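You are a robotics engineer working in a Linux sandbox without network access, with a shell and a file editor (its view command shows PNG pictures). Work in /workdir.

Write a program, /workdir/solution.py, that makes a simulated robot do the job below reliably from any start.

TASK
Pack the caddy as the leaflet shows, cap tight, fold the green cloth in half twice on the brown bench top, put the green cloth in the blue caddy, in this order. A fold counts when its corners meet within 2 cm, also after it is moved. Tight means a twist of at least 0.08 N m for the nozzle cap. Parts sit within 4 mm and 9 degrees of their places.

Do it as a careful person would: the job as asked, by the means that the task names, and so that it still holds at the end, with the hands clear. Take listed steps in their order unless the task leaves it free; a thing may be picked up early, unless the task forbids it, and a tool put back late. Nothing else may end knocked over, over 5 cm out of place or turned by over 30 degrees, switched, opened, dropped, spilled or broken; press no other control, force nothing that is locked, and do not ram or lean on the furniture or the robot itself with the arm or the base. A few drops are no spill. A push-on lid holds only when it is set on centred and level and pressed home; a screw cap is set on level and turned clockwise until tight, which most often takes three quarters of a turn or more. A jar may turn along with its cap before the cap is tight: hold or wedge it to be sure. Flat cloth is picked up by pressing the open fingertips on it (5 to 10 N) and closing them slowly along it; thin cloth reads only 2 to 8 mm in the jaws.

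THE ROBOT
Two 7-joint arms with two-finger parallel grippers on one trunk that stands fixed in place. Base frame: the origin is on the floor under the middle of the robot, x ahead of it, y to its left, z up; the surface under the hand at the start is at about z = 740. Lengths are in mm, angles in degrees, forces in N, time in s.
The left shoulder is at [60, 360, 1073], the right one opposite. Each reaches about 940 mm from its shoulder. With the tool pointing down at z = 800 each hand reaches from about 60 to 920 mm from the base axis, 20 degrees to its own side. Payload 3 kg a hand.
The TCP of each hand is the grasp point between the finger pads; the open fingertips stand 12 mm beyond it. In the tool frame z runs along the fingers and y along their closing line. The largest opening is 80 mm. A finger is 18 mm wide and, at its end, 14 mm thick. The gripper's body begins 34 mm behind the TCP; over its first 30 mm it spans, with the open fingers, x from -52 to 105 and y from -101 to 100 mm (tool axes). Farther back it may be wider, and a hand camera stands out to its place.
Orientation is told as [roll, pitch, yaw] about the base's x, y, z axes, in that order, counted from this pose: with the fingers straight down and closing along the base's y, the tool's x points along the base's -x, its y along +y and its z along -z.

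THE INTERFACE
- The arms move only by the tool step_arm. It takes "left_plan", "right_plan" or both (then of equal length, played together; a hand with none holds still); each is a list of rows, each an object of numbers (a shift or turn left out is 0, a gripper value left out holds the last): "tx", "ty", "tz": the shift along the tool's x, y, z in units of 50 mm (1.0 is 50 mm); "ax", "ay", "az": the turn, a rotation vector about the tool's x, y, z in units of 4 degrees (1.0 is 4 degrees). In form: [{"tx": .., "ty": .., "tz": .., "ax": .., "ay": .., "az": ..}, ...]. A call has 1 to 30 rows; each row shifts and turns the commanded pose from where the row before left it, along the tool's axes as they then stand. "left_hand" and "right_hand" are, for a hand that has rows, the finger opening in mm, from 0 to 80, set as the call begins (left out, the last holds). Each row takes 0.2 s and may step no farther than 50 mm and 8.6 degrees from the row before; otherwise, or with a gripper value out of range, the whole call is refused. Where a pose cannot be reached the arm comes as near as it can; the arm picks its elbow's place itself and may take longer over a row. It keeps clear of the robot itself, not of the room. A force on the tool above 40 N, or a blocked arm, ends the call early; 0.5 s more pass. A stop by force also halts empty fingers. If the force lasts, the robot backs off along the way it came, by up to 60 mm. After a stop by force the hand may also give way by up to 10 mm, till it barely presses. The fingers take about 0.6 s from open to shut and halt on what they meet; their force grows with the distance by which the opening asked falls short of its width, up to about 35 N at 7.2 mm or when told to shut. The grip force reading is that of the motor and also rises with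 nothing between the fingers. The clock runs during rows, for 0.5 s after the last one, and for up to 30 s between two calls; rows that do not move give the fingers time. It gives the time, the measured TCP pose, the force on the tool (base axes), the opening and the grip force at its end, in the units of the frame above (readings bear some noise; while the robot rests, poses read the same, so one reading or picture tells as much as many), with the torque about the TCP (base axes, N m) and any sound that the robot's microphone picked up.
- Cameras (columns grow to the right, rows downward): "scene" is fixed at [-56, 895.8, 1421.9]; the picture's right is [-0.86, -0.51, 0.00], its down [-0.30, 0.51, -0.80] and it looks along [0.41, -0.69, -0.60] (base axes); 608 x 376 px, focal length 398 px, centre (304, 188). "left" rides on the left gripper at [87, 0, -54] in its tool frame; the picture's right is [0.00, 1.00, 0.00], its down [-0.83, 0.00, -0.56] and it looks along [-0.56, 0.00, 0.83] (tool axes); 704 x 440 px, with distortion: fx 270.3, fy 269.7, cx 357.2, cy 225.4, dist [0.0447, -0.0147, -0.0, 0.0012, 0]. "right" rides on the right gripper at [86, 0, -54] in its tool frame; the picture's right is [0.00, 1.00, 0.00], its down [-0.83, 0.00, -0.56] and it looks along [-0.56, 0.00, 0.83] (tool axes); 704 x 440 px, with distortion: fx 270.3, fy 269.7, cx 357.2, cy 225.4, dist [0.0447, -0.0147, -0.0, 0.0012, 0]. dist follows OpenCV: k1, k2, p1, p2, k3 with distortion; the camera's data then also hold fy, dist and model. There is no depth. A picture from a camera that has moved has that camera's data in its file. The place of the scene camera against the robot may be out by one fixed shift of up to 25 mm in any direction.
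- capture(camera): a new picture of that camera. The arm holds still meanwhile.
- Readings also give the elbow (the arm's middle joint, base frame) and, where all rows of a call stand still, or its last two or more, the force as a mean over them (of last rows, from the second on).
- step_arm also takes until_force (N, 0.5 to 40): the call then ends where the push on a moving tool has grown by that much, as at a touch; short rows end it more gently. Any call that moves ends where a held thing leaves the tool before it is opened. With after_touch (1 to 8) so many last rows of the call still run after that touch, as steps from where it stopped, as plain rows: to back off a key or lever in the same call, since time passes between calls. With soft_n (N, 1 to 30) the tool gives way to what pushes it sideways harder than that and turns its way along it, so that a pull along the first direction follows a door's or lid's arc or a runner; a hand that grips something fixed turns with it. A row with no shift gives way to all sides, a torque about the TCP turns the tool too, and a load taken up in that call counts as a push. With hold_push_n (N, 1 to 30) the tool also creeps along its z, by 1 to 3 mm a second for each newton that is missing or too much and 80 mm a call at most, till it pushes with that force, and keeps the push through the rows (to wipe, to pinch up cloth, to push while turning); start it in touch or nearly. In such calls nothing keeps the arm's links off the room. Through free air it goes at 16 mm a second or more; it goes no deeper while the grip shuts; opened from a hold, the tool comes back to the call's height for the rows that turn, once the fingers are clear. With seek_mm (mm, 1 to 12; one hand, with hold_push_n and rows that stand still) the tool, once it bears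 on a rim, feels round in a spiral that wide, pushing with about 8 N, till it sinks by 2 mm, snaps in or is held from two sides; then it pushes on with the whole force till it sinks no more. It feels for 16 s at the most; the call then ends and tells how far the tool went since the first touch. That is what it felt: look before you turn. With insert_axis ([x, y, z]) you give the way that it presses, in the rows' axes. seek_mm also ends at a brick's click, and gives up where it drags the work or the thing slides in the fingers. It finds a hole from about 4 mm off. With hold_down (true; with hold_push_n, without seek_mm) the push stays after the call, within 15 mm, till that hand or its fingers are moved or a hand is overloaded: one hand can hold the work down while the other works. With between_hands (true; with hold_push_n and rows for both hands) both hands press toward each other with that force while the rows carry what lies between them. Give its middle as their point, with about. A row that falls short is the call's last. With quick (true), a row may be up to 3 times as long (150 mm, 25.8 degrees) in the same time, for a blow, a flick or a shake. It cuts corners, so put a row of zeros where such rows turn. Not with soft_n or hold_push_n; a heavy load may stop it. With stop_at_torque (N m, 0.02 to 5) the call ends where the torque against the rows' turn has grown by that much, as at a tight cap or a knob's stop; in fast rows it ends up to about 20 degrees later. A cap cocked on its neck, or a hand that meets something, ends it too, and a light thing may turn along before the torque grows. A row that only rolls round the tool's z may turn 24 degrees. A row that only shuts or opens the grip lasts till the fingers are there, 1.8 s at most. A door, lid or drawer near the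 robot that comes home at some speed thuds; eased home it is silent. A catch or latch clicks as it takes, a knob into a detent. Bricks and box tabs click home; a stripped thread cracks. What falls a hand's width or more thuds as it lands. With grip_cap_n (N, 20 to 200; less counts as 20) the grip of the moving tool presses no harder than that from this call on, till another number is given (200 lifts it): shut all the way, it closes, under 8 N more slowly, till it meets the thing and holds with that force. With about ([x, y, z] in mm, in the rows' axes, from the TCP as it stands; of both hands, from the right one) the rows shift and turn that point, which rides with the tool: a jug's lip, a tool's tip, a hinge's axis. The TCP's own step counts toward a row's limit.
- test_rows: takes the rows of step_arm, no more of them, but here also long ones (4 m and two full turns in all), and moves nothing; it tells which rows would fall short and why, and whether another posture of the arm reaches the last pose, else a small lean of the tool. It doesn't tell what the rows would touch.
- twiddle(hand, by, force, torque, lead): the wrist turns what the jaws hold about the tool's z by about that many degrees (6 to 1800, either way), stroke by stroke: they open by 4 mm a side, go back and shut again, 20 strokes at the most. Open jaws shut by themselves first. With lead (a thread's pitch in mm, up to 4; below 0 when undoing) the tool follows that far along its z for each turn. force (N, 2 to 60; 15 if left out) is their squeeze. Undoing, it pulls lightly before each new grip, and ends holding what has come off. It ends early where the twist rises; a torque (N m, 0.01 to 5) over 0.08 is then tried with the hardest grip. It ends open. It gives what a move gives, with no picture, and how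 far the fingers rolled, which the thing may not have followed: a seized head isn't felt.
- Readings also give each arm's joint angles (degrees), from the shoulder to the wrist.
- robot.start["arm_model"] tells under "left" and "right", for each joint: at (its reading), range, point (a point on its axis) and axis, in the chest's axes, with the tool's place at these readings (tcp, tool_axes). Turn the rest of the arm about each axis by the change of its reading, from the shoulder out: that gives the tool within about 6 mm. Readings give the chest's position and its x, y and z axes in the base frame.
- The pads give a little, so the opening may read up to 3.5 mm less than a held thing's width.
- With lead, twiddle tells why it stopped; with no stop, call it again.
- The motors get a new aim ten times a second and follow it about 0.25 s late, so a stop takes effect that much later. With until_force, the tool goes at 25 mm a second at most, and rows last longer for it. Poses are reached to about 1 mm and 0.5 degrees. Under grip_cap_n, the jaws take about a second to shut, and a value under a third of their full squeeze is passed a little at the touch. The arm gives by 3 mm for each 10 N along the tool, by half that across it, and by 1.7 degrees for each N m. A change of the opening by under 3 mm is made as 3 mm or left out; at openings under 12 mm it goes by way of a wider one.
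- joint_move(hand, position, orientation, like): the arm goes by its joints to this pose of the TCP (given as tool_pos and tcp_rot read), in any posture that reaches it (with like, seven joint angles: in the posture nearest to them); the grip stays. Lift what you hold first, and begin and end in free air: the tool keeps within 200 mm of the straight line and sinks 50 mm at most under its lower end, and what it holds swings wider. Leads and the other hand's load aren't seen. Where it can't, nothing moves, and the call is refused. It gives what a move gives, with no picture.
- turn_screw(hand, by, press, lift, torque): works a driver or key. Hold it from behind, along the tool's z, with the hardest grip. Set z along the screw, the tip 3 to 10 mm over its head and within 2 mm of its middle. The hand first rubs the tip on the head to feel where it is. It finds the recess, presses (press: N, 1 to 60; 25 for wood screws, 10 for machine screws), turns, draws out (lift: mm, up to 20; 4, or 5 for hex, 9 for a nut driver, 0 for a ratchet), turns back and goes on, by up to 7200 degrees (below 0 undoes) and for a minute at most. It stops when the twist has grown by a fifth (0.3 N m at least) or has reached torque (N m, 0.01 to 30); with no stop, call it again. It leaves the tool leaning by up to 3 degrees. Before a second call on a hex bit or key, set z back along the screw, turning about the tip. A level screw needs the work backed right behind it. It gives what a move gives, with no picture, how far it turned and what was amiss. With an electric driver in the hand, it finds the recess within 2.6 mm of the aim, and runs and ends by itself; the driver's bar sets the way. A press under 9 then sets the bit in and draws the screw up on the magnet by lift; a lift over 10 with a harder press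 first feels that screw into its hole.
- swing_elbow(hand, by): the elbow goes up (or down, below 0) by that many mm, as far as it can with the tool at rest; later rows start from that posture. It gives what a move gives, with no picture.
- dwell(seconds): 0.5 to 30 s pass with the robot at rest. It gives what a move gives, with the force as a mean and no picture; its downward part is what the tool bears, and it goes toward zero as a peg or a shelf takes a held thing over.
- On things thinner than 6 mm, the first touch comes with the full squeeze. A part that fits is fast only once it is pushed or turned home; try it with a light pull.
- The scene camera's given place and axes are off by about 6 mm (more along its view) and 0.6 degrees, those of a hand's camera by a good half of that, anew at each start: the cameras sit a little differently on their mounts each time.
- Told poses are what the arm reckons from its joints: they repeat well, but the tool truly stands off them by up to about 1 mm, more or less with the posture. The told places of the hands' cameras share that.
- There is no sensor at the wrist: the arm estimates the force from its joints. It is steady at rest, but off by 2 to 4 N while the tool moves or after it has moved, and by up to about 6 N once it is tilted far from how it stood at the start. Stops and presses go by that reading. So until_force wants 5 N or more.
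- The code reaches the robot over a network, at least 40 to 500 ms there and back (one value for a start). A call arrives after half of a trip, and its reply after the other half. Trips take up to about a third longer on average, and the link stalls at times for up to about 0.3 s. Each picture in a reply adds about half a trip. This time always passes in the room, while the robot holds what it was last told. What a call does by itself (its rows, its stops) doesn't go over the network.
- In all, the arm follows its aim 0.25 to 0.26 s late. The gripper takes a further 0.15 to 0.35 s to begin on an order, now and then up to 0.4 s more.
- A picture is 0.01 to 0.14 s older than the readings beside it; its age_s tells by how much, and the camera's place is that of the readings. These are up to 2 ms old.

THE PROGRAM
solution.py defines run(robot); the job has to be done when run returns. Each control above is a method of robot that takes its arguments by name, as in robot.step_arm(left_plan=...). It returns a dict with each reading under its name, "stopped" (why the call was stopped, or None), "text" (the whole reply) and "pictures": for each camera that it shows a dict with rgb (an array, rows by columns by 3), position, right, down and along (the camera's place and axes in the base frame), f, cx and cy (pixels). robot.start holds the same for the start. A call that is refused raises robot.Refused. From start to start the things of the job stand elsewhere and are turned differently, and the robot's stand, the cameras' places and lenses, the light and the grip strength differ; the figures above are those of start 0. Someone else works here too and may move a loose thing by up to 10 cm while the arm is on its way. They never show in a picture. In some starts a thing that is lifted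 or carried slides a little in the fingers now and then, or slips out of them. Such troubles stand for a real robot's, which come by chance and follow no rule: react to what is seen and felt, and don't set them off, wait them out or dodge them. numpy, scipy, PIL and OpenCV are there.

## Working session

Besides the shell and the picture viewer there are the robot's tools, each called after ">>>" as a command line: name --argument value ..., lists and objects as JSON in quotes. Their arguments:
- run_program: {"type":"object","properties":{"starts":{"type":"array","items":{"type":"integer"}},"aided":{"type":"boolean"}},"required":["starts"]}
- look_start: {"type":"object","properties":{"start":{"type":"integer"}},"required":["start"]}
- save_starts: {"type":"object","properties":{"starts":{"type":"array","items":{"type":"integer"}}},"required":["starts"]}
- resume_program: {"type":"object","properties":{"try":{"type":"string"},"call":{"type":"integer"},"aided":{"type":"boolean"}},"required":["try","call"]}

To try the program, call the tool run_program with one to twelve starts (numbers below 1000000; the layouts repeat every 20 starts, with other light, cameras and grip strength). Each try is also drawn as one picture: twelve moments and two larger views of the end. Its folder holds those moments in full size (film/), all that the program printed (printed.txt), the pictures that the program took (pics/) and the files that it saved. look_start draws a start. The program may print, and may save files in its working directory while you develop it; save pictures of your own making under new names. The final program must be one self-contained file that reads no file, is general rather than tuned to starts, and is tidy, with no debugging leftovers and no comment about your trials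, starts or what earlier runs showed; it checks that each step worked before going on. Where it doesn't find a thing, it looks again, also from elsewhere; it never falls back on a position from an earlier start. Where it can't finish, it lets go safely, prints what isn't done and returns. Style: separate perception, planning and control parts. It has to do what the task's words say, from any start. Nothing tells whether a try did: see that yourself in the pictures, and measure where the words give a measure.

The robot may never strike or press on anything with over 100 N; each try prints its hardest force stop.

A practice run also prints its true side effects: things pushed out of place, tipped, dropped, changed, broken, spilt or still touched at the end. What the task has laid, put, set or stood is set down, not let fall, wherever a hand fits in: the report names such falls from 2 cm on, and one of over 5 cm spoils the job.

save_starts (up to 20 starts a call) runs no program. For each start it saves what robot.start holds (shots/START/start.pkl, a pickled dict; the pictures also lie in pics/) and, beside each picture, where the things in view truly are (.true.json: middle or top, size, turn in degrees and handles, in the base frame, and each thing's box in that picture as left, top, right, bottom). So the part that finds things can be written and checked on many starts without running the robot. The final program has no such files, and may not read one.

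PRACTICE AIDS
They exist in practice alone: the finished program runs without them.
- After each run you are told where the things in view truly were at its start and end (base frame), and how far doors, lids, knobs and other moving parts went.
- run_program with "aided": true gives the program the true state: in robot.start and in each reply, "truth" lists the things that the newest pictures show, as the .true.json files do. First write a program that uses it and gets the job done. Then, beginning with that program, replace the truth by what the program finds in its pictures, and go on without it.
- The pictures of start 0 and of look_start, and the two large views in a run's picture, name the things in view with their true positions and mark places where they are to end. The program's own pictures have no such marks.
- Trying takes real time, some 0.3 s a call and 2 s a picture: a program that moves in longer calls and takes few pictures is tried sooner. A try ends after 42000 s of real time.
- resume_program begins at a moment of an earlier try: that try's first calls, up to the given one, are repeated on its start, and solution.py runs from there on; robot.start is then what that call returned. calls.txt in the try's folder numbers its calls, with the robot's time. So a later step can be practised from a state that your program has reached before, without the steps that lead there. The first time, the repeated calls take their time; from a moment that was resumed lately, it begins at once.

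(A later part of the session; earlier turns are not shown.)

>>> run_program --starts '[852,853,854,855,856,857]'

```text
start 852: the program ran to its end; ended at 679 s after 264 calls; force stops 0; side effects: none; picture: runs/066_start852/film.png
truly, at the start (base frame, mm): square bottle middle [652.0, -299.0, 795.0], turned 121.0 degrees; round brush middle [503.0, -320.0, 808.0], turned -90.0 degrees; flat pencil middle [457.0, -320.0, 806.0], turned -90.0 degrees; clamp pad middle [412.0, -320.0, 775.0], turned -90.0 degrees; clamp pad middle [367.0, -320.0, 775.0], turned -90.0 degrees; nozzle cap middle [657.0, -206.0, 755.0], turned -156.0 degrees; green cloth middle [537.0, 325.0, 741.0], its own corners [[354.0, 515.0, 741.0], [314.0, 196.0, 741.0], [713.0, 142.0, 741.0], [752.0, 461.0, 741.0]], 100% lying open; brown bench top top [645.0, 85.0, 740.0], turned -90.0 degrees; blue caddy top [470.0, -75.0, 746.0], turned -90.0 degrees; tip block middle [612.0, -441.0, 760.0], turned -90.0 degrees; green rib middle [421.0, -422.0, 761.0], turned -90.0 degrees; root block middle [628.0, -515.0, 757.0], turned -90.0 degrees; blue caddy middle [470.0, -110.0, 761.0], turned -90.0 degrees; black rib middle [416.0, -459.0, 761.0], turned -90.0 degrees; red rib middle [426.0, -496.0, 761.0], turned -90.0 degrees; hinge bracket middle [598.0, -570.0, 754.0], turned -90.0 degrees
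truly, at the end (base frame, mm): square bottle middle [563.0, -220.0, 801.0], turned 90.0 degrees; round brush middle [506.0, -221.0, 809.0], turned 60.0 degrees; flat pencil middle [463.0, -221.0, 807.0], turned -90.0 degrees; clamp pad middle [420.0, -219.0, 776.0], turned -90.0 degrees; clamp pad middle [376.0, -219.0, 776.0], turned -90.0 degrees; nozzle cap middle [563.0, -220.0, 862.0], turned -26.0 degrees; green cloth middle [476.0, -74.0, 750.0], its own corners [[385.0, -3.0, 755.0], [380.0, -3.0, 754.0], [380.0, 5.0, 749.0], [379.0, 7.0, 747.0]], 28% lying open; brown bench top top [645.0, 85.0, 740.0], turned -90.0 degrees; blue caddy top [470.0, -75.0, 746.0], turned -90.0 degrees; clamp screw middle [637.0, 673.0, 831.0], turned -90.0 degrees; clamp screw middle [637.0, 598.0, 831.0], turned -90.0 degrees; upright c-clamp middle [621.0, 673.0, 793.0], turned -90.0 degrees; star knob middle [505.0, 705.0, 750.0], turned -90.0 degrees; upright c-clamp middle [621.0, 598.0, 793.0], turned -90.0 degrees; star knob middle [505.0, 630.0, 750.0], turned -90.0 degrees; iron weight middle [405.0, 625.0, 770.0], turned -90.0 degrees
Done.

start 853: the program ran to its end; ended at 660 s after 275 calls; force stops 0; side effects: none; picture: runs/066_start853/film.png
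truly, at the start (base frame, mm): square bottle middle [729.0, -360.0, 795.0], turned -165.0 degrees; round brush middle [603.0, -370.0, 808.0], turned -90.0 degrees; flat pencil middle [557.0, -370.0, 806.0], turned -90.0 degrees; clamp pad middle [746.0, -229.0, 770.0], turned -59.0 degrees; clamp pad middle [546.0, -420.0, 770.0], turned -79.0 degrees; nozzle cap middle [815.0, -379.0, 755.0], turned -36.0 degrees; green cloth middle [689.0, 227.0, 741.0], its own corners [[484.0, 394.0, 741.0], [483.0, 72.0, 741.0], [886.0, 67.0, 741.0], [885.0, 389.0, 741.0]], 100% lying open; brown bench top top [745.0, 35.0, 740.0], turned -90.0 degrees; blue caddy top [570.0, -125.0, 746.0], turned -90.0 degrees; yellow rib middle [524.0, -657.0, 761.0], turned -90.0 degrees; white rib middle [514.0, -620.0, 761.0], turned -90.0 degrees; blue rib middle [519.0, -583.0, 761.0], turned -90.0 degrees; main spar middle [445.0, -900.0, 758.0], turned -90.0 degrees; red rib middle [527.0, -546.0, 761.0], turned -90.0 degrees; black rib middle [516.0, -509.0, 761.0], turned -90.0 degrees; hinge spar middle [489.0, -900.0, 758.0], turned -90.0 degrees
truly, at the end (base frame, mm): square bottle middle [663.0, -269.0, 801.0], turned -180.0 degrees; round brush middle [606.0, -269.0, 809.0], turned -148.0 degrees; flat pencil middle [563.0, -270.0, 807.0], turned -90.0 degrees; clamp pad middle [519.0, -270.0, 776.0], turned 90.0 degrees; clamp pad middle [475.0, -269.0, 776.0], turned -90.0 degrees; nozzle cap middle [663.0, -269.0, 862.0], turned 94.0 degrees; green cloth middle [568.0, -129.0, 751.0], its own corners [[477.0, -63.0, 756.0], [472.0, -58.0, 750.0], [468.0, -54.0, 748.0], [471.0, -52.0, 747.0]], 27% lying open; brown bench top top [745.0, 35.0, 740.0], turned -90.0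 degrees; blue caddy top [570.0, -125.0, 746.0], turned -90.0 degrees; locating dowel middle [461.0, 670.0, 765.0], turned -90.0 degrees; locating dowel middle [461.0, 715.0, 765.0], turned -90.0 degrees; iron weight middle [505.0, 575.0, 770.0], turned -90.0 degrees; blue caddy middle [570.0, -160.0, 761.0], turned -90.0 degrees; star knob middle [605.0, 655.0, 750.0], turned -90.0 degrees; clamp screw middle [737.0, 623.0, 831.0], turned -90.0 degrees; long door block middle [461.0, 815.0, 746.0], turned -90.0 degrees
Done.

start 854: the program ran to its end; ended at 762 s after 290 calls; force stops 0; side effects: none; picture: runs/066_start854/film.png
truly, at the start (base frame, mm): square bottle middle [821.0, -322.0, 795.0], turned -71.0 degrees; round brush middle [653.0, -370.0, 808.0], turned -90.0 degrees; flat pencil middle [607.0, -370.0, 806.0], turned -90.0 degrees; clamp pad middle [641.0, -408.0, 770.0], turned 3.0 degrees; clamp pad middle [469.0, -349.0, 770.0], turned 117.0 degrees; nozzle cap middle [748.0, -378.0, 755.0], turned -21.0 degrees; green cloth middle [668.0, 198.0, 741.0], its own corners [[478.0, 382.0, 741.0], [449.0, 62.0, 741.0], [850.0, 22.0, 741.0], [879.0, 342.0, 741.0]], 100% lying open; brown bench top top [795.0, 35.0, 740.0], turned -90.0 degrees; blue caddy top [620.0, -125.0, 746.0], turned -90.0 degrees; white rib middle [564.0, -620.0, 761.0], turned -90.0 degrees; yellow rib middle [574.0, -657.0, 761.0], turned -90.0 degrees; blue rib middle [569.0, -583.0, 761.0], turned -90.0 degrees; main spar middle [495.0, -900.0, 758.0], turned -90.0 degrees; red rib middle [577.0, -546.0, 761.0], turned -90.0 degrees; black rib middle [566.0, -509.0, 761.0], turned -90.0 degrees; hinge spar middle [539.0, -900.0, 758.0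], turned -90.0 degrees
truly, at the end (base frame, mm): square bottle middle [714.0, -269.0, 801.0], turned -90.0 degrees; round brush middle [656.0, -270.0, 809.0], turned -149.0 degrees; flat pencil middle [613.0, -270.0, 807.0], turned -90.0 degrees; clamp pad middle [570.0, -269.0, 776.0], turned 90.0 degrees; clamp pad middle [525.0, -270.0, 776.0], turned 89.0 degrees; nozzle cap middle [714.0, -269.0, 862.0], turned 118.0 degrees; green cloth middle [618.0, -129.0, 751.0], its own corners [[533.0, -58.0, 753.0], [527.0, -54.0, 752.0], [521.0, -50.0, 748.0], [522.0, -47.0, 747.0]], 27% lying open; brown bench top top [795.0, 35.0, 740.0], turned -90.0 degrees; blue caddy top [620.0, -125.0, 746.0], turned -90.0 degrees; iron weight middle [555.0, 575.0, 770.0], turned -90.0 degrees; long door block middle [511.0, 815.0, 746.0], turned -90.0 degrees; blue caddy middle [620.0, -160.0, 761.0], turned -90.0 degrees; star knob middle [655.0, 655.0, 750.0], turned -90.0 degrees; star knob middle [655.0, 580.0, 750.0], turned -90.0 degrees; green rib middle [571.0, -472.0, 761.0], turned -90.0 degrees; hold-down bar middle [695.0, 743.0, 748.0], turned -90.0 degrees
Done.

start 855: the program ran to its end; ended at 696 s after 298 calls; force stops 0; side effects: none; picture: runs/066_start855/film.png
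truly, at the start (base frame, mm): square bottle middle [729.0, -273.0, 795.0], turned 113.0 degrees; round brush middle [603.0, -270.0, 808.0], turned -90.0 degrees; flat pencil middle [557.0, -270.0, 806.0], turned -90.0 degrees; clamp pad middle [422.0, -254.0, 770.0], turned -122.0 degrees; clamp pad middle [461.0, -320.0, 770.0], turned -52.0 degrees; nozzle cap middle [793.0, -132.0, 755.0], turned 25.0 degrees; green cloth middle [622.0, 318.0, 741.0], its own corners [[439.0, 509.0, 741.0], [398.0, 190.0, 741.0], [797.0, 135.0, 741.0], [838.0, 454.0, 741.0]], 100% lying open; brown bench top top [745.0, 135.0, 740.0], turned -90.0 degrees; blue caddy top [570.0, -25.0, 746.0], turned -90.0 degrees; blue caddy middle [570.0, -60.0, 761.0], turned -90.0 degrees; green rib middle [521.0, -372.0, 761.0], turned -90.0 degrees; black rib middle [516.0, -409.0, 761.0], turned -90.0 degrees; red rib middle [527.0, -446.0, 761.0], turned -90.0 degrees; tip block middle [713.0, -390.0, 760.0], turned -90.0 degrees; blue rib middle [519.0, -483.0, 761.0], turned -90.0 degrees; white rib middle [514.0, -520.0, 761.0], turned -90.0 degrees
truly, at the end (base frame, mm): square bottle middle [663.0, -169.0, 801.0], turned 91.0 degrees; round brush middle [605.0, -169.0, 809.0], turned -150.0 degrees; flat pencil middle [564.0, -170.0, 807.0], turned -90.0 degrees; clamp pad middle [475.0, -169.0, 776.0], turned 90.0 degrees; clamp pad middle [519.0, -170.0, 776.0], turned 90.0 degrees; nozzle cap middle [663.0, -169.0, 862.0], turned 92.0 degrees; green cloth middle [570.0, -22.0, 750.0], its own corners [[480.0, 54.0, 755.0], [476.0, 55.0, 751.0], [475.0, 54.0, 749.0], [475.0, 54.0, 747.0]], 27% lying open; brown bench top top [745.0, 135.0, 740.0], turned -90.0 degrees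; blue caddy top [570.0, -25.0, 746.0], turned -90.0 degrees; iron weight middle [505.0, 675.0, 770.0], turned -90.0 degrees; green rib middle [521.0, -372.0, 761.0], turned -90.0 degrees; black rib middle [516.0, -409.0, 761.0], turned -90.0 degrees; red rib middle [527.0, -446.0, 761.0], turned -90.0 degrees; blue rib middle [519.0, -483.0, 761.0], turned -90.0 degrees; blue caddy middle [570.0, -60.0, 761.0], turned -90.0 degrees; white rib middle [514.0, -520.0, 761.0], turned -90.0 degrees
Done.

start 856: the program ran to its end; ended at 747 s after 302 calls; force stops 0; side effects: none; picture: runs/066_start856/film.png
truly, at the start (base frame, mm): square bottle middle [673.0, -192.0, 795.0], turned -25.0 degrees; round brush middle [503.0, -320.0, 808.0], turned -90.0 degrees; flat pencil middle [457.0, -320.0, 806.0], turned -90.0 degrees; clamp pad middle [613.0, -337.0, 770.0], turned -174.0 degrees; clamp pad middle [517.0, -368.0, 770.0], turned -24.0 degrees; nozzle cap middle [698.0, -265.0, 755.0], turned 116.0 degrees; green cloth middle [539.0, 328.0, 741.0], its own corners [[309.0, 459.0, 741.0], [362.0, 141.0, 741.0], [759.0, 202.0, 741.0], [707.0, 520.0, 741.0]], 100% lying open; brown bench top top [645.0, 85.0, 740.0], turned -90.0 degrees; blue caddy top [470.0, -75.0, 746.0], turned -90.0 degrees; yellow rib middle [424.0, -607.0, 761.0], turned -90.0 degrees; white rib middle [414.0, -570.0, 761.0], turned -90.0 degrees; blue rib middle [419.0, -533.0, 761.0], turned -90.0 degrees; main spar middle [345.0, -850.0, 758.0], turned -90.0 degrees; red rib middle [426.0, -496.0, 761.0], turned -90.0 degrees; hinge spar middle [389.0, -850.0, 758.0], turned -90.0 degrees; black rib middle [416.0, -459.0, 761.0], turned -90.0 degrees
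truly, at the end (base frame, mm): square bottle middle [563.0, -220.0, 801.0], turned 90.0 degrees; round brush middle [506.0, -221.0, 809.0], turned 59.0 degrees; flat pencil middle [463.0, -220.0, 807.0], turned -90.0 degrees; clamp pad middle [420.0, -221.0, 776.0], turned -90.0 degrees; clamp pad middle [376.0, -220.0, 776.0], turned -90.0 degrees; nozzle cap middle [563.0, -220.0, 862.0], turned -31.0 degrees; green cloth middle [466.0, -80.0, 751.0], its own corners [[375.0, -5.0, 752.0], [371.0, -5.0, 750.0], [371.0, -3.0, 748.0], [372.0, -2.0, 747.0]], 26% lying open; brown bench top top [645.0, 85.0, 740.0], turned -90.0 degrees; blue caddy top [470.0, -75.0, 746.0], turned -90.0 degrees; iron weight middle [405.0, 625.0, 770.0], turned -90.0 degrees; blue caddy middle [470.0, -110.0, 761.0], turned -90.0 degrees; green rib middle [421.0, -422.0, 761.0], turned -90.0 degrees; black rib middle [416.0, -459.0, 761.0], turned -90.0 degrees; tip block middle [612.0, -441.0, 760.0], turned -90.0 degrees; red rib middle [426.0, -496.0, 761.0], turned -90.0 degrees; blue rib middle [419.0, -533.0, 761.0], turned -90.0 degrees
Done.

start 857: the program ran to its end; ended at 735 s after 276 calls; force stops 0; side effects: none; picture: runs/066_start857/film.png
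truly, at the start (base frame, mm): square bottle middle [722.0, -429.0, 795.0], turned 172.0 degrees; round brush middle [553.0, -420.0, 808.0], turned -90.0 degrees; flat pencil middle [507.0, -420.0, 806.0], turned -90.0 degrees; clamp pad middle [462.0, -420.0, 775.0], turned -90.0 degrees; clamp pad middle [534.0, -463.0, 770.0], turned -143.0 degrees; nozzle cap middle [638.0, -417.0, 755.0], turned -26.0 degrees; green cloth middle [573.0, 176.0, 741.0], its own corners [[393.0, 370.0, 741.0], [347.0, 52.0, 741.0], [745.0, -10.0, 741.0], [791.0, 308.0, 741.0]], 100% lying open; brown bench top top [695.0, -15.0, 740.0], turned -90.0 degrees; blue caddy top [520.0, -175.0, 746.0], turned -90.0 degrees; white rib middle [464.0, -670.0, 761.0], turned -90.0 degrees; yellow rib middle [474.0, -707.0, 761.0], turned -90.0 degrees; blue rib middle [469.0, -633.0, 761.0], turned -90.0 degrees; red rib middle [477.0, -596.0, 761.0], turned -90.0 degrees; black rib middle [466.0, -559.0, 761.0], turned -90.0 degrees; main spar middle [395.0, -950.0, 758.0], turned -90.0 degrees; green rib middle [471.0, -522.0, 761.0], turned -90.0 degrees
truly, at the end (base frame, mm): square bottle middle [613.0, -319.0, 801.0], turned -180.0 degrees; round brush middle [556.0, -319.0, 809.0], turned -150.0 degrees; flat pencil middle [513.0, -320.0, 807.0], turned -89.0 degrees; clamp pad middle [470.0, -320.0, 776.0], turned -90.0 degrees; clamp pad middle [425.0, -320.0, 776.0], turned -90.0 degrees; nozzle cap middle [613.0, -319.0, 862.0], turned 152.0 degrees; green cloth middle [517.0, -178.0, 752.0], its own corners [[431.0, -104.0, 754.0], [424.0, -106.0, 754.0], [420.0, -100.0, 748.0], [419.0, -102.0, 747.0]], 26% lying open; brown bench top top [695.0, -15.0, 740.0], turned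 -90.0 degrees; blue caddy top [520.0, -175.0, 746.0], turned -90.0 degrees; blue caddy middle [520.0, -210.0, 761.0], turned -90.0 degrees; star knob middle [555.0, 605.0, 750.0], turned -90.0 degrees; hold-down bar middle [595.0, 693.0, 748.0], turned -90.0 degrees; long door block middle [411.0, 765.0, 746.0], turned -90.0 degrees; iron weight middle [455.0, 525.0, 770.0], turned -90.0 degrees; upright c-clamp middle [670.0, 573.0, 793.0], turned -90.0 degrees; star knob middle [555.0, 530.0, 750.0], turned -90.0 degrees
Done.
```

```bash
cd /workdir; cmp solution.py runs/066_start857/solution.py && echo "solution.py is the tried version"; cat runs/066_start85*/printed.txt
```

```text
solution.py is the tried version
Done.
Done.
Done.
Done.
Done.
Done.
```

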